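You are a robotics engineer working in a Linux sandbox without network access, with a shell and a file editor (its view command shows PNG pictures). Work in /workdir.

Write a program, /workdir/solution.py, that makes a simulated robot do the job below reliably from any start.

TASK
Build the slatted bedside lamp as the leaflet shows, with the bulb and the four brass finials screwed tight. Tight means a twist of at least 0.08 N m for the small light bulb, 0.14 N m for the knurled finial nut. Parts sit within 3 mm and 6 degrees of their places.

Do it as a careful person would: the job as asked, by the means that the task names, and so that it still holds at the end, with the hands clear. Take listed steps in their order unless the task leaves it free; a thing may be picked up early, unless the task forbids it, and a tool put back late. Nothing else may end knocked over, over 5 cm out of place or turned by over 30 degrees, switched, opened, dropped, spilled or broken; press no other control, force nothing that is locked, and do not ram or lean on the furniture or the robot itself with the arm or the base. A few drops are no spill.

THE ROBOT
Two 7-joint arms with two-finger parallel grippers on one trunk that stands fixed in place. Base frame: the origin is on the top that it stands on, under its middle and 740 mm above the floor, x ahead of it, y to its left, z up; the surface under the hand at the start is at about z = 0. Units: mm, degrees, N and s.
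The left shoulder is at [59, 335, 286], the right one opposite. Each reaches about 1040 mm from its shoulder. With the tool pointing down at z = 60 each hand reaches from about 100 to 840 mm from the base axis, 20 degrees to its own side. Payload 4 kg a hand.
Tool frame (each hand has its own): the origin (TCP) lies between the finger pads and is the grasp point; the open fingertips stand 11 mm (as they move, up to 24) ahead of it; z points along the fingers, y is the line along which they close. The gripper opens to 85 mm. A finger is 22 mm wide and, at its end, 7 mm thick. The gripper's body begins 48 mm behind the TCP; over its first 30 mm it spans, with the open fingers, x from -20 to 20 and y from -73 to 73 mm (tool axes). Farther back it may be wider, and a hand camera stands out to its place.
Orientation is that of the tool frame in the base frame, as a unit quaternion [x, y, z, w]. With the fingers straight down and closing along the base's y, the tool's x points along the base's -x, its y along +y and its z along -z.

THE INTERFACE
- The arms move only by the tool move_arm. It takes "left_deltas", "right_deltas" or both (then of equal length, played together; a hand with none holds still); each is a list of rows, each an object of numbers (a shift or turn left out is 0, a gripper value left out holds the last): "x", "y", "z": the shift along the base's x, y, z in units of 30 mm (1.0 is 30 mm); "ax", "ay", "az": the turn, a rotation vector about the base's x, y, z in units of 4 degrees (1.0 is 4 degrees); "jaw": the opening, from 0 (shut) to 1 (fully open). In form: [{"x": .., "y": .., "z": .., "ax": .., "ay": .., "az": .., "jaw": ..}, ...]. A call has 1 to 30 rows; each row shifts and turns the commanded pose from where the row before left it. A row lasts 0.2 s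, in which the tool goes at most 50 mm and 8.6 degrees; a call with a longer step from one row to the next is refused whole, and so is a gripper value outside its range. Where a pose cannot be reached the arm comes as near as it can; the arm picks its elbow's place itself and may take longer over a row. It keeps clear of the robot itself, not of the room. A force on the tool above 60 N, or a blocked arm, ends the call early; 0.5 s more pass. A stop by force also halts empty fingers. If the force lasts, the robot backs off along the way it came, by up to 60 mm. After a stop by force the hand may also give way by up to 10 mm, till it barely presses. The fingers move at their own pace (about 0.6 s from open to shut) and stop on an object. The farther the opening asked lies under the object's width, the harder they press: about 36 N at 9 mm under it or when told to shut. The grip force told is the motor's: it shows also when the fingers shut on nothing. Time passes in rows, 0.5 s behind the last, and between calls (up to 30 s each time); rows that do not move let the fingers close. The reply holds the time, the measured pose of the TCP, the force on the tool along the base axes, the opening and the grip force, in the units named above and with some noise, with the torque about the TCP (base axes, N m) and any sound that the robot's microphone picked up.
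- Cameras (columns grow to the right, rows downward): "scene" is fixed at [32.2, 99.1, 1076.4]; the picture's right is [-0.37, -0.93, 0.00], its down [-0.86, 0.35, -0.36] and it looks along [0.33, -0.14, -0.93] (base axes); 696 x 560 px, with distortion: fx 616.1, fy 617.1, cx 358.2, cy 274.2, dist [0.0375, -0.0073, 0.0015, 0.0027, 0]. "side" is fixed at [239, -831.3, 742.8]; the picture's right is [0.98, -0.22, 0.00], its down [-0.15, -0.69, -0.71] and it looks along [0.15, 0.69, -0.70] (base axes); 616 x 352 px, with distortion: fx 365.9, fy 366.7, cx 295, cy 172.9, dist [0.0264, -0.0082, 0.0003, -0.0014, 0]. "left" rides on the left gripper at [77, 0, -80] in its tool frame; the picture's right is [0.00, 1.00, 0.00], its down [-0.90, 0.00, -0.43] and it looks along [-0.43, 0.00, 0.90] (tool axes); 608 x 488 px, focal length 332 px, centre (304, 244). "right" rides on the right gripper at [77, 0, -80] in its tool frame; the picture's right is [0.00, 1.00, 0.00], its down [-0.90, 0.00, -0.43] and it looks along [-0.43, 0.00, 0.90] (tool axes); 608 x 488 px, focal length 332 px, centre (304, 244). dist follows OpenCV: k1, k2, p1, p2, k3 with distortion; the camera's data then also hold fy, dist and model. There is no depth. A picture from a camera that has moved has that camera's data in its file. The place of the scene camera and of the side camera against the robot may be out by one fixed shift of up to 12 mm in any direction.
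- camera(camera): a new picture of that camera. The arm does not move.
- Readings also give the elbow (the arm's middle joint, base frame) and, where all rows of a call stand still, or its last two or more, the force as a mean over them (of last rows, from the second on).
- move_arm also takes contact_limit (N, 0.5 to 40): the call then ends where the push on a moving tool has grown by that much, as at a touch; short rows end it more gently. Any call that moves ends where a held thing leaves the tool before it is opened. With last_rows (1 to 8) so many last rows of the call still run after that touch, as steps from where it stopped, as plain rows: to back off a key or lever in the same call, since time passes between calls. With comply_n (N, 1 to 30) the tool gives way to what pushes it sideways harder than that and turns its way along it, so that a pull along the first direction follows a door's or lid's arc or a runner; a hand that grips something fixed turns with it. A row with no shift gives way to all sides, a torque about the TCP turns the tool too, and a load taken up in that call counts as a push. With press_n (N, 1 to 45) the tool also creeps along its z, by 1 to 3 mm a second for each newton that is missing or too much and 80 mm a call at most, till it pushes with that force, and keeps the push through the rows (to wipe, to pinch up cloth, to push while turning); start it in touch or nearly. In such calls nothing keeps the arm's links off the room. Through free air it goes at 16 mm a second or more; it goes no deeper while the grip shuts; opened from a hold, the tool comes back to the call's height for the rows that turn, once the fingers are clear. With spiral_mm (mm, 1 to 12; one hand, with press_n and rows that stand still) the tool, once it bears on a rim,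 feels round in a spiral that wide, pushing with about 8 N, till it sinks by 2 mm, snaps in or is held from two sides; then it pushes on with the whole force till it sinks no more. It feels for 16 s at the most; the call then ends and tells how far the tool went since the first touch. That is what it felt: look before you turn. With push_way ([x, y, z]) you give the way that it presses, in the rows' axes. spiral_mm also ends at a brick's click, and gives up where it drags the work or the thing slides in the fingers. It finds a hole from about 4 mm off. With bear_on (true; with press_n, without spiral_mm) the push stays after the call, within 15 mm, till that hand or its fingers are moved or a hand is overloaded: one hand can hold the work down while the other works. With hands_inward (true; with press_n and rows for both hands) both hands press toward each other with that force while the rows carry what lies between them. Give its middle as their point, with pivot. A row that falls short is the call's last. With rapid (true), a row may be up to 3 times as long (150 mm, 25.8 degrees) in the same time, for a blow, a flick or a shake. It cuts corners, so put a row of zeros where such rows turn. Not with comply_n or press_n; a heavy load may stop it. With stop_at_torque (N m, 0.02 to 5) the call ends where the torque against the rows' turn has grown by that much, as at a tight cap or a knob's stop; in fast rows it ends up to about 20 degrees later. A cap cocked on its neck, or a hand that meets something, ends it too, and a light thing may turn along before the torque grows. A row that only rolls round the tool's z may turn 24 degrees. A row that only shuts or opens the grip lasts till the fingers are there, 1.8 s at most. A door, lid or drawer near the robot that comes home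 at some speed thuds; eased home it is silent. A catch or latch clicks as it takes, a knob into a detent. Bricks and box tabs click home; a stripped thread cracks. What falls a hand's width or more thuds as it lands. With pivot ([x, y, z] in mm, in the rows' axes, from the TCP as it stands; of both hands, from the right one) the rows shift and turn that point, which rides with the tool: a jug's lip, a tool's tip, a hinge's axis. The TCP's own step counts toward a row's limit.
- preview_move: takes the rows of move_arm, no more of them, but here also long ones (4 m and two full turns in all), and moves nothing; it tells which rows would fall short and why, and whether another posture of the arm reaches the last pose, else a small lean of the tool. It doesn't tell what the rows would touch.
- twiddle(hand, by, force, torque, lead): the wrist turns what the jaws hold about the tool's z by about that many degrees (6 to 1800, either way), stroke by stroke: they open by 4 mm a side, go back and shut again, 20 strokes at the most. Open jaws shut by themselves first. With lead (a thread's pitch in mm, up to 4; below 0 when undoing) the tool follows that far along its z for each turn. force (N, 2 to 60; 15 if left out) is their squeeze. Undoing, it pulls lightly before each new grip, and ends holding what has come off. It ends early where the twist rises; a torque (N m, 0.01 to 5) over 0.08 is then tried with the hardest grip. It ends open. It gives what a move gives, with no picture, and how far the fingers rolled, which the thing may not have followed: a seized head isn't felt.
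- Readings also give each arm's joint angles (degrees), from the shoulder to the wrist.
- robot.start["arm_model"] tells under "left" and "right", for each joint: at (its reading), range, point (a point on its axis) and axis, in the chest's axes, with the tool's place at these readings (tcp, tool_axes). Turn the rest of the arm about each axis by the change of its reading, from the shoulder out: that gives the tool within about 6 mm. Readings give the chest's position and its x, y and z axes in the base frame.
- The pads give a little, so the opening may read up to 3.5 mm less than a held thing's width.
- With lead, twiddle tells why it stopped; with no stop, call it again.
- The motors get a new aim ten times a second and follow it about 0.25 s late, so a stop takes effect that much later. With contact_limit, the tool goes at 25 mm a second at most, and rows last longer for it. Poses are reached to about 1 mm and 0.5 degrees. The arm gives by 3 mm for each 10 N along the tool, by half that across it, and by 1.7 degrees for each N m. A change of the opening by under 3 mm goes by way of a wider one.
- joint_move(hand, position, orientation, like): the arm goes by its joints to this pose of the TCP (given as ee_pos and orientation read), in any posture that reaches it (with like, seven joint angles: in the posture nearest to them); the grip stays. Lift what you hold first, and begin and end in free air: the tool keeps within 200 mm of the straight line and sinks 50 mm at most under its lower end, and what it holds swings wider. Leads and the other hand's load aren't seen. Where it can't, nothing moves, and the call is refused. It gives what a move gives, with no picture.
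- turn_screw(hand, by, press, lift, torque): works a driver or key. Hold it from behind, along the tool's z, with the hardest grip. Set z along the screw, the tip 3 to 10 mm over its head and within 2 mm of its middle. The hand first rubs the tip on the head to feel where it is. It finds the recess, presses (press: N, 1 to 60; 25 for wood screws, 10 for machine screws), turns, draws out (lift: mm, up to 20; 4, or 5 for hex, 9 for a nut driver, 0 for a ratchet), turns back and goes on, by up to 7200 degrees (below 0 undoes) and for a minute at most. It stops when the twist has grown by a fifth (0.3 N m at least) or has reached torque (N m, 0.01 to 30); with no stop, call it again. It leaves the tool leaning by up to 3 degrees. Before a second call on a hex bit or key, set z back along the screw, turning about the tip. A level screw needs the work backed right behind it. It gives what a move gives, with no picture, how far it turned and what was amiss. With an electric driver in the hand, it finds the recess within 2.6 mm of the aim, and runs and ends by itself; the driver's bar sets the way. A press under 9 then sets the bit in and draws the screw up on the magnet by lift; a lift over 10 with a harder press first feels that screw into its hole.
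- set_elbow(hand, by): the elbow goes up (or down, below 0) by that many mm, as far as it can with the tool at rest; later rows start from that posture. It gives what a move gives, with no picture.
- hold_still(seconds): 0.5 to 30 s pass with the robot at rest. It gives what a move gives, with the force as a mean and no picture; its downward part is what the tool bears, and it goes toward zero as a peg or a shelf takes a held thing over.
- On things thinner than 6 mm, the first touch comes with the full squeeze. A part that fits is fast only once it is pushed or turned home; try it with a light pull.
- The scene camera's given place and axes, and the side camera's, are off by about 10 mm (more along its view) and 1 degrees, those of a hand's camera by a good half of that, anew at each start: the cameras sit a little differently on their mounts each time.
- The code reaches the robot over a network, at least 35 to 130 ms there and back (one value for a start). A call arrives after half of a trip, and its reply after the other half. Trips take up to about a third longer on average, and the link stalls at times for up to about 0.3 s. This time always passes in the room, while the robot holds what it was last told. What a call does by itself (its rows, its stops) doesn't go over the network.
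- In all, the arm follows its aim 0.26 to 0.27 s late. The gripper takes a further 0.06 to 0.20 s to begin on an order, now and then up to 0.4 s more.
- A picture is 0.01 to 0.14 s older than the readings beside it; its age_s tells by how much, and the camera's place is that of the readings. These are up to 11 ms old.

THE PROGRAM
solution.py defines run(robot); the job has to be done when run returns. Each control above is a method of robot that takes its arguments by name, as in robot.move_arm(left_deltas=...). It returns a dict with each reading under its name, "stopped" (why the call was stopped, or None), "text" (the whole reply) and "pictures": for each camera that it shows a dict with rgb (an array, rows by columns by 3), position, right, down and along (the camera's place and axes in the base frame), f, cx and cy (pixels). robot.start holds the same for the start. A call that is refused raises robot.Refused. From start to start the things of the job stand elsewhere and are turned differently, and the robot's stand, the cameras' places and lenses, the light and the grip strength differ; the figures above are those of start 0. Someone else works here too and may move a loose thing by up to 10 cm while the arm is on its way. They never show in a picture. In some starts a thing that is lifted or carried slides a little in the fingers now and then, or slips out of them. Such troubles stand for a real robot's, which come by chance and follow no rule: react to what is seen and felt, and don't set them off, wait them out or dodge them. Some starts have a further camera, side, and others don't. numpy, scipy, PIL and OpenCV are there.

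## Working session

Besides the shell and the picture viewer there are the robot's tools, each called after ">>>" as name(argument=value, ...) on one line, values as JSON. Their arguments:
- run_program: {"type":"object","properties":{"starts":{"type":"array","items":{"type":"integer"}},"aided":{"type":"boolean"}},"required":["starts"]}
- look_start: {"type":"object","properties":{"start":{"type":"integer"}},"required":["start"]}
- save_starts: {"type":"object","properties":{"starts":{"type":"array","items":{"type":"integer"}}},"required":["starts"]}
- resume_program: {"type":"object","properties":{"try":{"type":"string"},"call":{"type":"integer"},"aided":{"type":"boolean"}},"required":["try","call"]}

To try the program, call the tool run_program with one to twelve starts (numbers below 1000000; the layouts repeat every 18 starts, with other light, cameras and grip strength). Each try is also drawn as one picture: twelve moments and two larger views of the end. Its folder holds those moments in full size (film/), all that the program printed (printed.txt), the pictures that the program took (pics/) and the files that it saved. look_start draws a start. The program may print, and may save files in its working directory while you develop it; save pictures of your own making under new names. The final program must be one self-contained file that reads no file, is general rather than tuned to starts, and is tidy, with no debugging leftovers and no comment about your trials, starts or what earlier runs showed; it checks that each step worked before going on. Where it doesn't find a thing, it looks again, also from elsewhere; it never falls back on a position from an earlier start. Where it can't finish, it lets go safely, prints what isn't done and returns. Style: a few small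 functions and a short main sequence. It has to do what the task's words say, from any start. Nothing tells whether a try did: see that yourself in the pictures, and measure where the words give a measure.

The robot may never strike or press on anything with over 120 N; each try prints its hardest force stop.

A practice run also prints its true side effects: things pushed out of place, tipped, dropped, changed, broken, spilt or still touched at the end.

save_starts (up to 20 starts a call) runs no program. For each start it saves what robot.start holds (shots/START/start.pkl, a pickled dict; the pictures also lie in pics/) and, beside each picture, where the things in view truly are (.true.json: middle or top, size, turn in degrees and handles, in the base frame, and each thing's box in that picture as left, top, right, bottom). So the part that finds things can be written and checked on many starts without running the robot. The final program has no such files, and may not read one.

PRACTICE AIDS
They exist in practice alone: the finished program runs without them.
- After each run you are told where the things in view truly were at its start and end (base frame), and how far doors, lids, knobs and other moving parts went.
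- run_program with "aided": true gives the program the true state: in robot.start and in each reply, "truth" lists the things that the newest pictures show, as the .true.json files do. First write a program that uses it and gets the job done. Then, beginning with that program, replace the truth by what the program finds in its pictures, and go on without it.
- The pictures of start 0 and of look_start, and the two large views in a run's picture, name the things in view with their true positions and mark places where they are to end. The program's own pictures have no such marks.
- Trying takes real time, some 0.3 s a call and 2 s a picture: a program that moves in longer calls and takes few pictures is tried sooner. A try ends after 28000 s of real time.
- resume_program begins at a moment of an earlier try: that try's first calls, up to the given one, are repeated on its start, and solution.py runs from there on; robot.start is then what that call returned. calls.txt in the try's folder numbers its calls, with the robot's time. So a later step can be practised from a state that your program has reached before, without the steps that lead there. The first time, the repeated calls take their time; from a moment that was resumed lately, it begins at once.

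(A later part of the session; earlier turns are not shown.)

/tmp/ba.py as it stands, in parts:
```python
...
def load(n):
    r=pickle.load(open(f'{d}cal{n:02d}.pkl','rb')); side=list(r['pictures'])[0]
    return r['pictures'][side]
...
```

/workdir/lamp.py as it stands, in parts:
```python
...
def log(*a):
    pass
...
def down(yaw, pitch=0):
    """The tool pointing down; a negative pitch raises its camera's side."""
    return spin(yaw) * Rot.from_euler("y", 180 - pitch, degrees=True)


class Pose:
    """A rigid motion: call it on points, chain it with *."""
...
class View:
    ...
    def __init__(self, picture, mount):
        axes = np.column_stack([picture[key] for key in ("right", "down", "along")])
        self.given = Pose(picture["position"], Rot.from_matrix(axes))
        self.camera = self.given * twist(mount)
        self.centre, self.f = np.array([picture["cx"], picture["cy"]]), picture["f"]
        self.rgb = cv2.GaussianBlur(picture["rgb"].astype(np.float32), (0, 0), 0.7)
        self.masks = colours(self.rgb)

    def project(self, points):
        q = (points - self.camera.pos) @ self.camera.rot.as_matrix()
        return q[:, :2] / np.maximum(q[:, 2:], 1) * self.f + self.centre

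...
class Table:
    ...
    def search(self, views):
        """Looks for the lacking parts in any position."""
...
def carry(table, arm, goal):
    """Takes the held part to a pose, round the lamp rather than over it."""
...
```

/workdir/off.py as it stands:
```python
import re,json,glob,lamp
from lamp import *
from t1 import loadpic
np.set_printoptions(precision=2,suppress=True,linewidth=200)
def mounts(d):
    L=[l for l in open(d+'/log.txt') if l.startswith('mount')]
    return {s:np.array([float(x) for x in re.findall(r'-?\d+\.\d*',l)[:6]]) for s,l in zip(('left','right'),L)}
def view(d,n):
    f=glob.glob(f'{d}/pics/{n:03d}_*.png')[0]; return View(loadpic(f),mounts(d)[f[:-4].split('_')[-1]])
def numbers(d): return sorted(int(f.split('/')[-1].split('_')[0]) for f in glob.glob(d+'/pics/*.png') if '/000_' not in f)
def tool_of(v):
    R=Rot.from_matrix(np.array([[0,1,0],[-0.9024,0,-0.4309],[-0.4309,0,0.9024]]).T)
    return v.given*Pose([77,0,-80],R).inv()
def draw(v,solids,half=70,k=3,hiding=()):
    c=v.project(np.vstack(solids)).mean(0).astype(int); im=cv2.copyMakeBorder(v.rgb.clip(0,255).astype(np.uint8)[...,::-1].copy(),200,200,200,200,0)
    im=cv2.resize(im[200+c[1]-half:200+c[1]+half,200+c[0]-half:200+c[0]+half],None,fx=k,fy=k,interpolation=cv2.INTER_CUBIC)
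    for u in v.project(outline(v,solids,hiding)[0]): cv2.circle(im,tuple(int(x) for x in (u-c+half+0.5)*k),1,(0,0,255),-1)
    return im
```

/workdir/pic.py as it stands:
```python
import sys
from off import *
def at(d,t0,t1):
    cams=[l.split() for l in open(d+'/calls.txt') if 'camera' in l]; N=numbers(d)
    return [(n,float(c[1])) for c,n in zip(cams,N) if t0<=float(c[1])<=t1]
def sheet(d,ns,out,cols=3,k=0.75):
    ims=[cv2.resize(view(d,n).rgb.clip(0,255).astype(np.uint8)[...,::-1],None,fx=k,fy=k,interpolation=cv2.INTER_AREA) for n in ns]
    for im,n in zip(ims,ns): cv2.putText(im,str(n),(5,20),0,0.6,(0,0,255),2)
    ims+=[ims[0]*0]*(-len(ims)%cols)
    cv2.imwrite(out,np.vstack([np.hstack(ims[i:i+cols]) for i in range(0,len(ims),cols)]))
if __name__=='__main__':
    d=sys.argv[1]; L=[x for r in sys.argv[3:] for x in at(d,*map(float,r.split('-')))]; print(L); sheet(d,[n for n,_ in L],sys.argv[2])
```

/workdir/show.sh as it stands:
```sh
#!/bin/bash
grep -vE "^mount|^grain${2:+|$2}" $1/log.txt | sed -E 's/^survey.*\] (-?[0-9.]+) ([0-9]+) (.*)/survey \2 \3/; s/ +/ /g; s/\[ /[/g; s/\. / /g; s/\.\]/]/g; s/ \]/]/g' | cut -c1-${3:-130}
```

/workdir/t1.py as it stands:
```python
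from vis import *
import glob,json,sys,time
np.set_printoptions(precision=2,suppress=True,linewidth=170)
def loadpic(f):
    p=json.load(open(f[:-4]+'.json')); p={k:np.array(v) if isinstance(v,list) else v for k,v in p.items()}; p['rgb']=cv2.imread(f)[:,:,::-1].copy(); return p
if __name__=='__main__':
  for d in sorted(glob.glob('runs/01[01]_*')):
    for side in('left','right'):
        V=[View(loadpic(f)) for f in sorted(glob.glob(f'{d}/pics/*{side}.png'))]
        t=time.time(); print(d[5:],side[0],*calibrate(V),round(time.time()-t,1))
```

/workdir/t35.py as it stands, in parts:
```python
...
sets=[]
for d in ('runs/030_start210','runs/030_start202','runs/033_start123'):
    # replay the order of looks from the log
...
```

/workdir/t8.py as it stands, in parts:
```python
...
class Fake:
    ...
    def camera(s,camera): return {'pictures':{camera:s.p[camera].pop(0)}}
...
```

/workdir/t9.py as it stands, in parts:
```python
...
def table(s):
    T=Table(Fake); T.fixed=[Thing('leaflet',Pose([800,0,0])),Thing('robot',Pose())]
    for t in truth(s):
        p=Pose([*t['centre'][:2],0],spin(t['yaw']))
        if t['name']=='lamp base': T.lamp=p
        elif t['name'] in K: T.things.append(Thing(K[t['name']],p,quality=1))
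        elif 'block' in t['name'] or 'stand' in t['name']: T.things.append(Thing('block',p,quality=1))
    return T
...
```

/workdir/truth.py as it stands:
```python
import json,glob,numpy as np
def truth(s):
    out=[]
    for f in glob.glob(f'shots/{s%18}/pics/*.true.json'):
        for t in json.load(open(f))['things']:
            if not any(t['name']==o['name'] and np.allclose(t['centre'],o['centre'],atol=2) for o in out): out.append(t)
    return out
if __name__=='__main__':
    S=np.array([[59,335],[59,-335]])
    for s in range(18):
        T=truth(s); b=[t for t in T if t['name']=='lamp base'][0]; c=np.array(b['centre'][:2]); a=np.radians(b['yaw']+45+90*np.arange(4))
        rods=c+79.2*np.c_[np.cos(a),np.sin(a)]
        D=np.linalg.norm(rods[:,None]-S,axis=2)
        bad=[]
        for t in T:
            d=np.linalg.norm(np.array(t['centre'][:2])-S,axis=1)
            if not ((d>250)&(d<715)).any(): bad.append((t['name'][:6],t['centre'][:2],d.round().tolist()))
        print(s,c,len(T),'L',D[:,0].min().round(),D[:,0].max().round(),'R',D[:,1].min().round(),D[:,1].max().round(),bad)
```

View /workdir/v/a34.png

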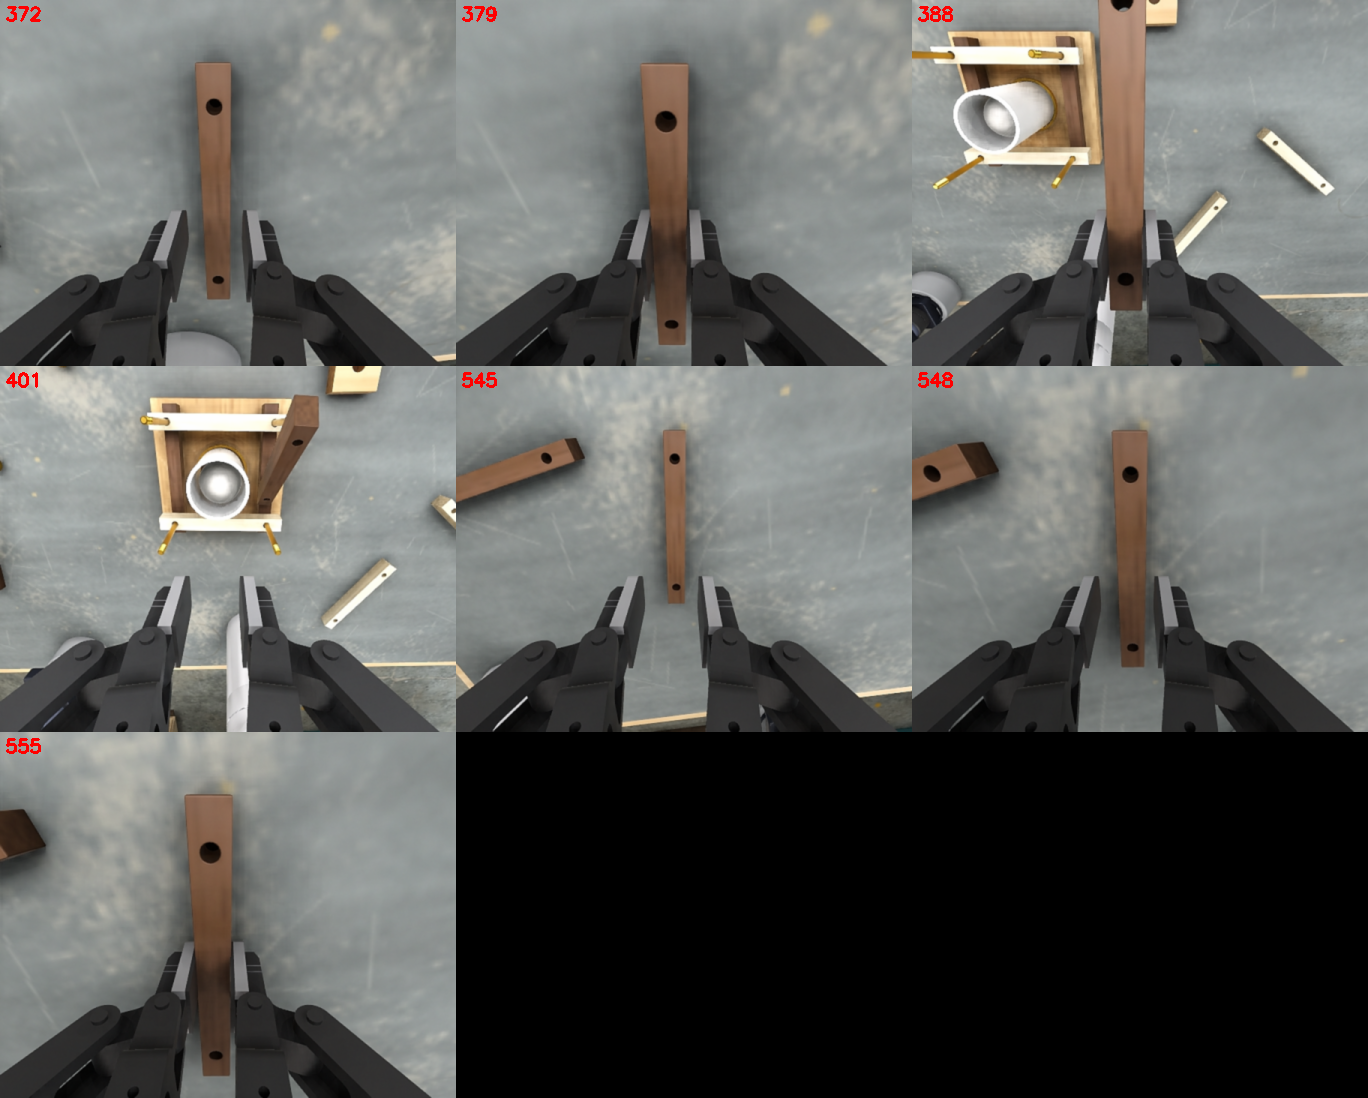

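```bash
cd /workdir && sed -n '/ 589.8 s/,/ 604.2 s/p' runs/034_start305/calls.txt; cat > t42.py <<'E'
from t9 import *
from off import view,tool_of
from pic import *
T=table(17); arm=T.arms[1]; d='runs/034_start305'
goal=tool_of(view(d,388)); print(goal.pos,goal.yaw)
for p in ((182,-66),(243,90)):
    arm.reading=Pose([*p,200],down(-191)); arm.travel=lambda g:print(' travel',g.pos,g.yaw)
    carry(T,arm,Pose(goal.pos,down(-181)))
print(at(d,870,890))
sheet(d,[at(d,875,890)[0][0]],'v/a35.png',1,0.75)
im=cv2.imread('v/a35.png'); s=cv2.imread(d+'/pics/000_side.png'); s=cv2.imread('start0/pics/000_side.png') if s is None else s
cv2.imwrite('v/a35.png',np.hstack([im[:352],s[:352]]))
E
python t42.py
```

```text
340 589.8 s move_arm
341 589.8 s camera
342 591.5 s move_arm
343 594.8 s move_arm
344 595.8 s move_arm
345 600.4 s joint_move
346 601.2 s move_arm
347 603.3 s joint_move
348 604.1 s move_arm
349 604.2 s camera
[ 330.59 -413.13  279.32] -181.47792200482763
 travel [ 144.15 -334.64  280.  ] -181.0
 travel [ 330.59 -413.13  279.32] -181.0
 travel [ 138.23 -293.06  280.  ] -181.0
 travel [ 330.59 -413.13  279.32] -181.0
[(555, 870.2), (564, 883.7)]
```

View /workdir/v/a35.png

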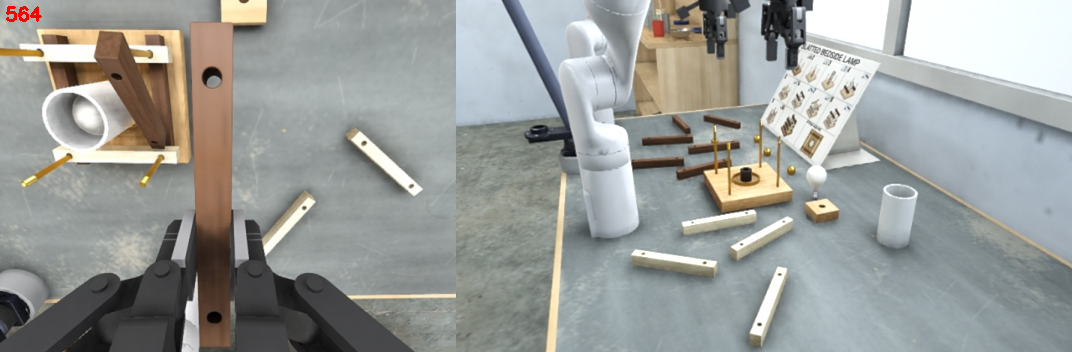

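```bash
cd /workdir && python - <<'E'
import glob,re,collections
D=collections.defaultdict(list)
for f in sorted(glob.glob('runs/034*/log.txt')):
    kind=None; prev=''
    for l in open(f):
        if l.startswith('plan'): kind=l.split()[1]
        if l.startswith('  slide'):
            sc=float(re.search(r'\] (-?[\d.]+) (-?[\d.]+) \[',l)[2]); D[(kind.replace('walnut','slat').replace('maple','slat'),'lamp' if prev.startswith('  lamp') else 'aside')].append((sc,f[14:17]))
        prev=l
for k,v in sorted(D.items()): print(k,len(v),sorted(v)[:9])
E
./show.sh runs/034_start311 "seen|  at |rose to|sank|search|^survey" 120 | tail -42 | grep -v "no suitable"; echo; ./show.sh runs/034_start310 "seen|  at |rose to" 130 | sed -n '/plan sleeve/,/plan walnut/p' | head -44
```

```text
('bulb', 'aside') 2 [(0.52, '307'), (0.7, '308')]
('bulb', 'lamp') 12 [(0.52, '307'), (0.6, '302'), (0.61, '311'), (0.63, '303'), (0.63, '306'), (0.66, '308'), (0.67, '304'), (0.69, '301'), (0.7, '309')]
('bulbT', 'aside') 1 [(0.24, '300')]
('nut', 'aside') 6 [(0.57, '304'), (0.69, '311'), (0.77, '305'), (0.83, '304'), (0.93, '302'), (0.96, '301')]
('nut', 'lamp') 40 [(0.44, '307'), (0.6, '311'), (0.71, '300'), (0.77, '306'), (0.8, '308'), (0.81, '306'), (0.84, '301'), (0.84, '307'), (0.85, '311')]
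('slat', 'aside') 26 [(0.4, '305'), (0.75, '303'), (0.79, '309'), (0.82, '305'), (0.87, '308'), (0.88, '306'), (0.88, '306'), (0.9, '307'), (0.9, '309')]
('slat', 'lamp') 121 [(0.29, '305'), (0.3, '305'), (0.44, '305'), (0.55, '305'), (0.7, '306'), (0.73, '302'), (0.73, '303'), (0.73, '306'), (0.73, '308')]
('slatL', 'aside') 6 [(0.21, '305'), (0.66, '305'), (0.67, '302'), (0.68, '305'), (0.74, '302'), (0.84, '305')]
('slatT', 'aside') 1 [(0.48, '305')]
('sleeve', 'aside') 3 [(0.54, '310'), (0.69, '302'), (0.98, '308')]
('sleeve', 'lamp') 15 [(0.44, '310'), (0.47, '310'), (0.68, '310'), (0.76, '301'), (0.82, '307'), (0.83, '306'), (0.86, '303'), (0.92, '309'), (0.93, '305')]
 in [-0.35 0.44] -262
 pressed 145.3
 twiddle 880.0 142.9 32.2
 twiddle 900.0 141.3 32.2
 twiddle 372.0 140.2 32.2
 lamp [364.65 -18.32] -261.7 0.75
 check 1 [-0.45 -1.47 -3.1] 0.94
plan nut [125 225] right -186 False 86 [3 -3 30] 15 28.76 @1557.0
 held 22.0 [0.18 -0.07] 0.0 0.84
 aside [180 210 0] -225.0 62.76
 slide 22.0 [0 -0 -0] 0.0 0.69 [-0.25 0.35 0.01]
 lower -6 0.0
plan nut [177 209] right -105 True 9 [0 0 28] 0 49.19 @1600.4
 held 21.4 [0.05 0.07] 0.0 0.87
 lamp [365.03 -18.09] -261.76 0.76
 slide 21.4 [0 0 0.2] 0.0 1.0 [-0.27 0.29 -0.17]
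 lined [-0.07 -0.22] [0.11 -0.01 0] 152.71
 lower 142 146.0
 in [-0.44 0.03] -172
 pressed 146.01
 twiddle 880.0 144.9 32.1
 twiddle 900.0 143.1 32.1
 twiddle 409.0 142.6 32.3
 lamp [365.78 -17.65] -261.53 0.72
 check 1 [-0.85 -0.43 -6.2] 0.5
 check 6 [-1.54 0.25 -2.35] 0.47
 inspect nut [374 20 82] 6 False [376 19 79] 84 0.59
 check 6 [-1.8 0.26 -2.16] 0.45
 check 6 [-1.65 0.08 -2.28] 0.44
 check 6 [-1.8 0.39 -2.04] 0.49
 check 6 [-1.69 0.21 -2.34] 0.48
 check 6 [-1.89 0.39 -2.04] 0.5
 lamp [364.96 -18.17] -261.59 0.78
 pressed 137.96
 twiddle 1.0 138.2 33.6
 lamp [365.08 -18.17] -261.66 0.75
 check 1 [0.33 -0.61 -2.29] 0.91

plan sleeve [651 -139] right -238 True 11 [0 0 100] 0 29.89 @230.2
 held 57.2 [-0.18 0.52] 0.0 1.0
 lamp [350.88 -93.15] 84.15 0.91
 slide 57.2 [-0 -0 0.15] 0.0 0.68 [-0.51 -0.17 0.02]
 lined [-0.11 0.15] [0.13 -0.02 0.25] 39.27
 lower 26 37.3
 spiral 34.67
 in [0.25 -0.74] -96
 lamp [350.81 -93.18] 84.15 0.88
 slide 55.7 [0 0 1.51] 0.0 0.47 [-0.62 -0.32 -0.06]
 lined [-0.17 -0.44] [-0.26 -0.28 0] 39.71
 lower 26 35.9
 spiral 33.91
 in [-2.48 -2.07] -96
 lamp [350.78 -92.85] 84.21 0.91
 slide 55.7 [-0 -0 1.72] 0.0 0.44 [-0.29 -0.56 0.05]
 lined [0.52 -0.3] [-0.28 0.05 -0.1] 39.23
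 lower 26 35.9
 spiral 33.24
 in [-0.17 -0.46] -96
TROUBLE the sleeve does not go into its place @373.8
 aside [180 -30 0] -225.0 40.11
 slide 55.7 [0 -0 1.56] 0.0 0.54 [-0.02 -0.59 0.23]
 lower -6 0.8
survey 16 []
 inspect sleeve [179 -27 52] 3 False [179 -28 52] 0 0.96
plan sleeve [179 -28] right -117 True 7 [0 0 100] 0 31.51 @523.2
 held 57.9 [0.14 1.05] 0.0 0.98
 lamp [350.84 -92.97] 84.16 0.88
 slide 57.9 [0 0 0.18] 0.0 0.96 [-0.19 -0.51 0.02]
 lined [0.2 -0.11] [0.08 -0.23 0.26] 38.84
 lower 26 30.2
 in [0.51 0.48] -96
 lamp [350.62 -92.96] 84.22 0.86
 check 1 [-0.88 -0.57 -0.76] 1.0
plan walnut [340 51] left -199 True 9 [0 0 30] 0 23.78 @580.6
```

```bash
cd /workdir && cat > t43.py <<'E'
from pic import *
d='runs/034_start303'
c=[]
for n,t in at(d,760,940):
    v=view(d,n); u=v.project(np.array([[20,0,40.]]))[0]
    if 60<u[0]<550 and 40<u[1]<300: c.append(n)
print(c)
ims=[]
for n in c[:6]:
    v=view(d,n); im=v.rgb.clip(0,255).astype(np.uint8)[...,::-1].copy()
    for x in range(-50,151,50):
        for y in range(-100,101,50):
            u=v.project(np.array([[x,y,0.]]))[0]; cv2.circle(im,tuple(int(a) for a in u),4 if x==y==0 else 2,(0,0,255) if y<=0 else (0,255,0),-1)
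    cv2.putText(im,f'{n} {v.camera.pos.round()}',(5,20),0,0.6,(0,0,255),2); ims.append(im[:380])
ims+=[ims[0]*0]*(len(ims)%2)
cv2.imwrite('v/a36.png',np.vstack([np.hstack(ims[i:i+2]) for i in range(0,min(4,len(ims)),2)]))
E
python t43.py
```

```text
[]Traceback (most recent call last):
  File "/workdir/t43.py", line 15, in <module>
    ims+=[ims[0]*0]*(len(ims)%2)
          ~~~^^^
IndexError: list index out of range
```

View /workdir/v/a36.png

```text
The path /workdir/v/a36.png does not exist. Please provide a valid path.
```

```bash
cd /workdir && cat > t43.py <<'E'
from pic import *
import types
c=[]
for d in ('runs/034_start303','runs/034_start310','runs/034_start308','runs/034_start307','runs/033_start123'):
  for f in glob.glob(d+'/pics/*_[lr]*.json'):
    if 'true' in f: continue
    j=json.load(open(f)); q=np.array([20,0,40.])-j['position']; z=q@j['along']; u=np.array([q@j['right'],q@j['down']])/z*332+[304,244]
    if z>0 and 50<u[0]<560 and 30<u[1]<300: c.append((d,int(f.split('/')[-1].split('_')[0]),np.round(j['position']),u.round()))
print(len(c)); c.sort(key=lambda k:k[2][1]); c=[c[i] for i in np.linspace(0,len(c)-1,4).astype(int)]
ims=[]
for d,n,*_ in c:
    v=view(d,n); im=v.rgb.clip(0,255).astype(np.uint8)[...,::-1].copy()
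    for x in range(-50,151,50):
        for y in range(-100,101,50):
            u=v.project(np.array([[x,y,0.]]))[0]; cv2.circle(im,tuple(int(a) for a in u),4 if x==y==0 else 2,(0,0,255) if y<=0 else (0,255,0),-1)
    cv2.putText(im,f'{d[-3:]} {n} {v.camera.pos.round()}',(5,20),0,0.6,(0,0,255),2); ims.append(im[:380])
cv2.imwrite('v/a36.png',np.vstack([np.hstack(ims[i:i+2]) for i in (0,2)]))
E
python t43.py
```

```text
33
```

View /workdir/v/a36.png

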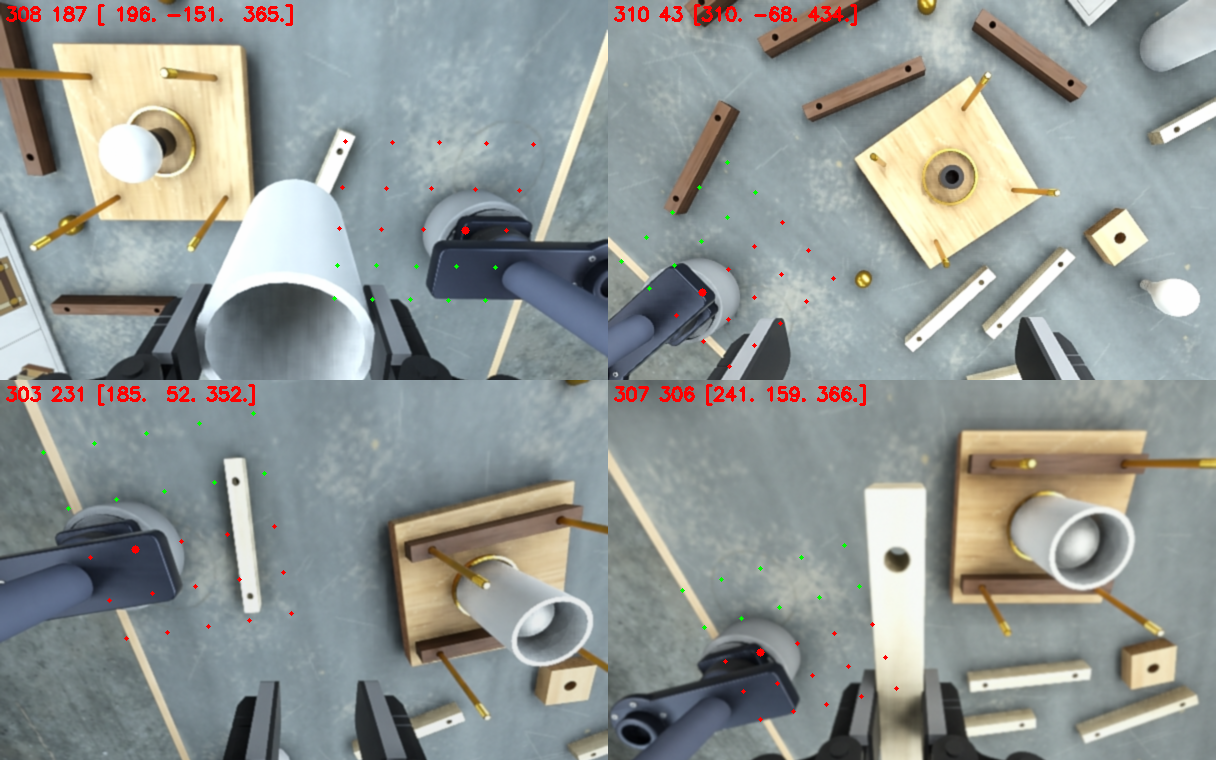

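```bash
cd /workdir && wc -l lamp.py && sed -n 1,430p lamp.py
```

```text
1255 lamp.py
"""Builds the slatted bedside lamp.  Units: mm, degrees, N."""
import functools
import itertools
import re
from collections import Counter
from dataclasses import dataclass

import cv2
import numpy as np
from scipy import ndimage
from scipy.optimize import least_squares
from scipy.spatial.transform import Rotation as Rot


class Trouble(Exception):
    """A step did not go as it should."""


def log(*a):
    pass
log.time = 0

# ---------------------------------------------------------------- geometry

def wrap(angle, period=360):
    return (angle + period / 2) % period - period / 2


def norm(v):
    return np.linalg.norm(v, axis=-1)


def bearing(v):
    return np.degrees(np.arctan2(v[1], v[0]))


def spin(yaw):
    return Rot.from_euler("z", yaw, degrees=True)


def down(yaw, pitch=0):
    """The tool pointing down; a negative pitch raises its camera's side."""
    return spin(yaw) * Rot.from_euler("y", 180 - pitch, degrees=True)


class Pose:
    """A rigid motion: call it on points, chain it with *."""

    def __init__(self, pos=(0, 0, 0), rot=Rot.identity()):
        self.pos, self.rot = np.array(pos, float), rot

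    def __call__(self, points):
        return self.rot.apply(np.array(points, float)) + self.pos

    def __mul__(self, other):
        return Pose(self(other.pos), self.rot * other.rot)

    def inv(self):
        return Pose(-self.rot.inv().apply(self.pos), self.rot.inv())

    def at(self, z):
        return Pose([*self.pos[:2], z], self.rot)

    @property
    def flat(self):
        """The nearest pose that stands level on the table."""
        return Pose(self.pos, spin(self.yaw)).at(0)

    @property
    def yaw(self):
        return bearing(self.rot.apply([0, 1, 0])) - 90

    @property
    def tilt(self):
        """The angle between the z axis and straight down."""
        return np.degrees(np.arccos(np.clip(-self.rot.apply([0, 0, 1])[2], -1, 1)))


X, Y, Z, ROLL, PITCH, YAW = np.eye(6)


def twist(v):
    """The pose for a sum of multiples of X, Y, Z, ROLL, PITCH and YAW."""
    return Pose(v[:3], Rot.from_rotvec(v[3:], degrees=True))


# ---------------------------------------------------------------- the things, as convex solids

def box(x, y, z0, z1):
    return np.array(list(itertools.product((-x, x), (-y, y), (z0, z1))), float)


def lathe(*profile):
    """A solid of revolution from (radius, height) pairs."""
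    angles = np.linspace(0, 2 * np.pi, 32, endpoint=False)
    return np.array([(r * np.cos(a), r * np.sin(a), z) for r, z in profile for a in angles])


def centre(solid):
    return (solid.min(0) + solid.max(0)) / 2


def dome(radius, z, height, start=0):
    return [(radius * np.cos(a), z + height * np.sin(a)) for a in np.radians(np.arange(start, 90, 10))]


BASE_TOP, SLAT_HEIGHT, ROD_TOP = 30, 22, 150.3
RODS = np.array([[56, 56, 0], [-56, 56, 0], [-56, -56, 0], [56, -56, 0]], float)
SHAPES = {
    "walnut": [box(75, 8, 0, 21.5)],
    "maple": [box(75, 8, 0, 21.5)],
    "nut": [lathe((7, 0), (10.9, 4.2), (10.9, 14.5), (8.9, 18.6), (5.5, 21.3), (1, 22))],
    "bulb": [lathe((7.3, 20), (19.5, 46), *dome(22.6, 55.5, 22.5, -10)), lathe((4, 0), (7, 4), (7, 20))],
    "sleeve": [lathe((29, 0), (29, 104)), lathe((25.5, 104))],
    "block": [box(25, 25, 0, 24)],
    "base": [box(82, 82, 28.6, 28.6)] + [lathe((3, 30), (3, 149.3), (2.1, ROD_TOP)) + rod for rod in RODS],
    "leaflet": [box(80 - 5 * i, 210, 0, 17.5 * (i + 1)) + [80 + 5 * i, 0, 0] for i in range(15)],
    "robot": [box(60, 50, 0, 900) + [10, 0, 0]] + [lathe((50, 0), (50, 900)) + [60, y, 0] for y in (-330, 330)],
}
SLATS = ("walnut", "maple")
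HOLES = [lathe((3.6, 21.5)) + [x, 0, 0] for x in (-56, 56)]
UPRIGHT = Pose()
LYING = {  # a part on its side
    "walnut": twist(10.75 * Y + 8 * Z + 90 * ROLL),
    "maple": twist(10.75 * Y + 8 * Z + 90 * ROLL),
    "nut": twist(-10 * X + 10.9 * Z + 90 * PITCH),
    "bulb": twist(-53 * X + 7 * Z + 74 * PITCH),
    "sleeve": twist(-52 * X + 29 * Z + 90 * PITCH),
}
TILTS = {"nut": (0, 48, 90, 138, 172), "bulb": (0, 74), "sleeve": (0, 90)}  # at which the round parts can rest


@dataclass(frozen=True)
class Grip:
    height: float   # of the pads' contact above the part's foot
    ahead: float    # of that contact before the TCP
    back: float     # this far back, the fingertips are just clear of the part
    play: float     # the fingers open this much wider than the part
    squeeze: float  # and are told to close this much under its width


GRIPS = {
    "walnut": Grip(14, 16, 30, 12, 15),
    "maple": Grip(14, 16, 30, 12, 15),
    "nut": Grip(10, 17.5, 30, 14, 15),
    "bulb": Grip(55.5, -3, 55, 18, 8),
    "sleeve": Grip(88, 12, 38, 18, 8),
}


@dataclass(eq=False)
class Thing:
    kind: str
    pose: Pose               # of the spot that it would rest on
    posture: Pose = UPRIGHT  # its own pose as seen from that spot
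    doubtful: bool = False   # whether it may have fallen over
    quality: float = 0       # of the best sighting

    @property
    def lying(self):
        return self.posture is not UPRIGHT

    @property
    def shape(self):
        return [self.posture(solid) for solid in SHAPES[self.kind]]

    @property
    def middle(self):
        return self.pose(centre(self.shape[0]))

    @property
    def level(self):
        """Whether it rests flat on the table."""
        return self.pose.tilt > 179.9 and abs(self.pose.pos[2]) < 0.1

    @property
    def width(self):
        return np.ptp(self.shape[0][:, 1])

    @property
    def opening(self):
        return self.width + GRIPS[self.kind].play

    @property
    def symmetry(self):
        """A turn on the spot that leaves it as it is."""
        return 180 if self.kind in SLATS else 360 if self.lying else 90 if self.kind == "block" else 1

    def grasp(self, offset=0, pitch=0):
        """A pose of the tool, in the part's frame, that holds it."""
        grip = GRIPS[self.kind]
        height = min(grip.height, self.shape[0][:, 2].mean() + 6) if self.lying else grip.height
        return Pose([offset, 0, height], down(0, pitch)) * twist(-grip.ahead * Z)


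def solids_of(things):
    return [thing.pose(solid) for thing in things for solid in thing.shape]


def filled(*limits):
    """Points that fill a box, at most 6 mm apart."""
    axes = [np.linspace(low, high, 2 + int((high - low) / 6)) for low, high in np.reshape(limits, (3, 2))]
    return np.stack(np.meshgrid(*axes), -1).reshape(-1, 3)


@functools.cache
def hand_points(gap):
    """Points that fill the fingers, the gripper, its camera and the wrist, in the tool's frame."""
    h = gap / 2
    half = np.vstack([filled(-11, 11, h, h + 8, 8, 24), filled(-11, 11, h, h + 14, -13, 8),
                      filled(-14, 14, h, h + 31, -30, -13), filled(-20, 20, h, h + 40, -50, -30),
                      filled(-20, 20, 0, 62 + h / 4, -90, -50), filled(-36, 36, 0, 30, -130, -55),
                      filled(40, 108, 0, 26, -110, -70), filled(-47, 85, 0, 47, -190, -140)])
    return np.vstack([half, half * [1, -1, 1]])


# ---------------------------------------------------------------- seeing

class View:
    """A hand camera's picture; mount is the error of the camera's given place."""

    def __init__(self, picture, mount):
        axes = np.column_stack([picture[key] for key in ("right", "down", "along")])
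        self.given = Pose(picture["position"], Rot.from_matrix(axes))
        self.camera = self.given * twist(mount)
        self.centre, self.f = np.array([picture["cx"], picture["cy"]]), picture["f"]
        self.rgb = cv2.GaussianBlur(picture["rgb"].astype(np.float32), (0, 0), 0.7)
        self.masks = colours(self.rgb)

    def project(self, points):
        q = (points - self.camera.pos) @ self.camera.rot.as_matrix()
        return q[:, :2] / np.maximum(q[:, 2:], 1) * self.f + self.centre

    def hit(self, pixels, z):
        """Where the rays of some pixels meet the level z."""
        pixels = np.reshape(pixels, (-1, 2))
        rays = self.camera.rot.apply(np.c_[(pixels - self.centre) / self.f, np.ones(len(pixels))])
        return self.camera.pos + rays * (z - self.camera.pos[2]) / np.minimum(rays[:, 2:], -1e-3)

    def shows(self, pixels, last_row=483):
        return ((pixels > 4) & (pixels < [2 * self.centre[0] - 5, last_row])).all(-1)


def sample(image, pixels):
    pixels = pixels.reshape(-1, *pixels.shape[-2:]).astype(np.float32)
    return cv2.remap(image, pixels, None, cv2.INTER_CUBIC, borderMode=cv2.BORDER_REPLICATE)


def colours(rgb):
    """Masks of the materials, judged against the grey table."""
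    r, g, b = np.moveaxis(np.log(rgb + 8), 2, 0)
    image = np.dstack([g, r - g, g - b])
    pixels = image[:280:3, ::3].reshape(-1, 3)
    grey = pixels[(pixels[:, 0] > 4.3) & (norm(pixels[:, 1:] - [-0.05, 0]) < 0.15)]
    light, red, yellow = np.moveaxis(image - np.median(grey if len(grey) else pixels, 0), 2, 0)
    return {"brass": yellow > 0.5, "white": (light > 0.22) & (yellow < 0.13),
            "oak": (light > 0.1) & (yellow > 0.13) & (red > 0.05),
            "brown": (red > 0.17) & (light < 0.05) & (yellow < 0.45)}


def holes(view):
    """The middles of the dark spots that are about as big as a slat's hole."""
    grey = view.rgb.mean(2)
    size = int(14 * view.f / (view.camera.pos[2] - SLAT_HEIGHT)) | 1
    disc = cv2.getStructuringElement(cv2.MORPH_ELLIPSE, (size, size))
    dark = 1 - grey / (5 + cv2.morphologyEx(grey, cv2.MORPH_CLOSE, disc))
    _, labels, stats, middles = cv2.connectedComponentsWithStats((dark > 0.3).astype(np.uint8))
    found = []
    for i, (x, y, w, h, area) in enumerate(stats):
        if area > max(5, 0.55 * w * h) and max(w, h) < min(size, 2.5 * min(w, h)) and min(x, y) > 1 and view.shows(middles[i]):
            window = np.s_[y - 1:y + h + 1, x - 1:x + w + 1]
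            m = cv2.moments(np.clip(dark[window] - 0.15, 0, 0.4) * cv2.dilate(np.uint8(labels[window] == i), None))
            found.append((x - 1 + m["m10"] / m["m00"], y - 1 + m["m01"] / m["m00"]))
    return np.reshape(found, (-1, 2))


def hole_pairs(view, slack):
    """Pairs of holes, 112 mm apart, with a plain narrow strip between them."""
    pixels = holes(view)
    points = view.hit(pixels, 21.5)
    for i, j in itertools.combinations(range(len(points)), 2):
        if abs(norm(points[i] - points[j]) - 112) < slack:
            line = np.linspace(points[i], points[j], 24)[3:-3]
            aside = np.cross(points[i] - points[j], [0, 0, 0.2])
            top, *sides = (np.log(sample(view.rgb, view.project(line + k * aside))[0].clip(0) + 10) for k in (0, 1, -1))
            if np.percentile(norm(top - np.median(top, 0)), 80) < 0.2 < min(np.median(norm(top - s)) for s in sides):
                yield pixels[[i, j]]


def calibrate(views):
    """The mount error with which the views of one camera agree on the slats' holes."""
    seen = [(view, pair) for view in views for pair in hole_pairs(view, 8)]

    def places(mount):
        for view in views:
            view.camera = view.given * twist(mount)
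        return np.reshape([view.hit(pair, 21.5)[:, :2] for view, pair in seen], (-1, 2))

    def errors(mount, i, j):
        p = places(mount)
        return np.r_[(p[i] - p[j]).ravel(), norm(p[::2] - p[1::2]) - 112, mount / [50, 50, 50, 5, 5, 5]]

    mount = np.zeros(6)
    for gate in (30, 12, 3):
        ends = places(mount)
        middles = np.repeat(ends[::2] + ends[1::2], 2, axis=0) / 2
        same = np.triu(np.maximum(norm(ends[:, None] - ends), norm(middles[:, None] - middles)) < gate, 1)
        mount = least_squares(errors, mount, loss="cauchy", f_scale=gate / 6, args=np.nonzero(same)).x
    log("mount", mount, same.sum(), np.median(np.abs(errors(mount, *np.nonzero(same)))))
    places(mount)
    return mount


def rim(view, solid):
    """A solid's silhouette: its corners, and its sides' lengths and outward normals in the picture."""
    corners = solid[cv2.convexHull(np.float32(view.project(solid)), returnPoints=False).ravel()]
    sides = np.diff(view.project(np.r_[corners, corners[:1]]), axis=0)
    return corners, norm(sides), sides[:, ::-1] * [1, -1] / (norm(sides)[:, None] + 1e-9)


def outline(view, solids, hiding=()):
    """Points along the visible silhouettes of some solids, with their normals in the picture."""
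    everything = [*solids, *hiding]
    rims, points, normals = [rim(view, solid) for solid in everything], [], []
    for corners, lengths, outward in rims[:len(solids)]:
        ends = np.r_[0, np.cumsum(lengths)]
        at = np.linspace(0, ends[-1], int(np.clip(ends[-1] / 4, 60, 400)), endpoint=False)
        points.append(np.column_stack([np.interp(at, ends, np.r_[c, c[0]]) for c in corners.T]))
        normals.append(outward[np.searchsorted(ends[:-1], at, "right") - 1])
    owner = np.repeat(range(len(solids)), [len(line) for line in points])
    points, normals = np.vstack(points), np.vstack(normals)
    pixels = view.project(points)
    keep = view.shows(pixels)
    for i, (solid, (corners, _, outward)) in enumerate(zip(everything, rims)):
        outside = (pixels @ outward.T - (view.project(corners) * outward).sum(1)).max(1) > 2
        keep &= outside | (owner == i) | (points[:, 2] > solid[:, 2].max() - 1)
    return points[keep], normals[keep]


def edges(view, points, normals, reach):
    """Which points of an outline have an edge of the picture near them, and the pixels of those edges."""
    pixels, offsets = view.project(points), np.arange(-reach - 1, reach + 1.1, 0.25)
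    profile = sample(view.rgb, pixels[:, None] + offsets[:, None] * normals[:, None])
    contrast = norm(profile[:, 8:] - profile[:, :-8])
    best = contrast.argmax(1)
    near = (contrast.max(1) > 15) & (best > 0) & (best < contrast.shape[1] - 1)
    return points[near], normals[near], (pixels + offsets[best + 4, None] * normals)[near]


def fit(views, solids, pose, reaches=(6, 3, 2), free=(X, Y, YAW), hiding=()):
    """Moves solids along their free axes onto the pictures' edges.

    Gives the new pose and the share of the outline that lies on an edge."""
    for reach in reaches:
        lines = [(view, *outline(view, [pose(solid) for solid in solids], hiding)) for view in views]
        lines = [(view, points, normals) for view, points, normals in lines if len(points) >= 20]
        if not lines:
            return pose, 0
        found, back = [(view, *edges(view, points, normals, reach)) for view, points, normals in lines], pose.inv()

        def misses(v):
            shift = pose * twist(v @ free) * back
            return np.concatenate([((view.project(shift(p)) - edge) * n).sum(1) for view, p, n, edge in found])

        change = least_squares(lambda v: np.r_[misses(v), v / 10], np.zeros(len(free)),
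                               loss="cauchy", f_scale=reach / 4, ftol=1e-3).x
        half_mm = np.concatenate([0.5 * view.f / norm(p - view.camera.pos) for view, p, *_ in found])
        score = (np.abs(misses(change)) < np.maximum(1, half_mm)).sum() / sum(len(line[1]) for line in lines)
        pose = pose * twist(change @ free)
    return pose, score


def patches(view, mask, z, least, most):
    """Poses of the mask's patches whose area on the level z is in a range."""
    mask = cv2.morphologyEx(np.uint8(mask), cv2.MORPH_OPEN, np.ones((3, 3)))
    for contour in cv2.findContours(mask, cv2.RETR_EXTERNAL, cv2.CHAIN_APPROX_SIMPLE)[0]:
        shape = np.float32(view.hit(contour, z)[:, :2])
        if least < cv2.contourArea(cv2.convexHull(shape)) < most:
            middle, _, yaw = cv2.minAreaRect(shape)
            yield Pose([*middle, 0], spin(yaw))


def cover(view, solids):
    """A mask of the silhouettes of some solids."""
    mask = np.zeros(view.rgb.shape[:2], np.uint8)
    for solid in solids:
        cv2.fillConvexPoly(mask, cv2.convexHull(np.int32(view.project(solid))), 1)
    return mask


def share(view, kind, solid):
    """How much of a solid's silhouette has the colour of a kind."""
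    inside = cover(view, [solid]) > 0
    return view.masks[COLOURS[kind]][inside].sum() / max(1, inside.sum())


COLOURS = {"walnut": "brown", "maple": "white", "nut": "brass", "bulb": "white", "sleeve": "white",
           "block": "oak", "base": "oak"}
PATCHES = [  # how upright things show: the height of the patch, and its least and greatest area
    ("nut", 11, 200, 900), ("bulb", 52, 700, 3000), ("sleeve", 60, 1200, 14000), ("sleeve", 104, 1800, 3600),
    ("block", 24, 1200, 4500), ("base", 30, 12000, 45000)]


def detect(view):
    """The upright things on the table in a view, each with how well its model fits."""
    for pair in hole_pairs(view, 2):
        a, b = view.hit(pair, 21.5)
        pose = Pose((a + b) / 2, spin(bearing(b - a))).at(0)
        for kind in SLATS:
            if share(view, kind, pose(box(50, 6, 21.5, 21.5))) > 0.6:
                yield Thing(kind, pose), fit([view], SHAPES[kind], pose, (2,))[1]
    for kind, *patch in PATCHES:
        for guess in patches(view, view.masks[COLOURS[kind]], *patch):
            pose, score = fit([view], SHAPES[kind], guess, (3, 2) if kind == "nut" else (14, 8, 4, 2))
            if share(view, kind, pose(SHAPES[kind][0])) > (0.08 if kind == "sleeve" else 0.25):
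                yield Thing(kind, pose), score


CELL = 3
GRID = np.stack(np.meshgrid(np.arange(-150, 850, CELL), np.arange(-900, 750, CELL), [0], indexing="ij"), -1)[:, :, 0]


def find_leaflet(views):
    """The leaflet is the wide white area behind a straight foot."""
    white, seen = np.zeros((2, *GRID.shape[:2]), np.float32)
    for view in views:
        pixels = view.project(GRID.reshape(-1, 3)).reshape(*white.shape, 2)
        white += view.shows(pixels, 280) * sample(np.float32(view.masks["white"]), pixels)
        seen += view.shows(pixels, 280)
    window, best = np.mgrid[-40:41, -80:81, :1].reshape(3, -1).T * CELL, (0, Pose([800, 0, 0]))
```

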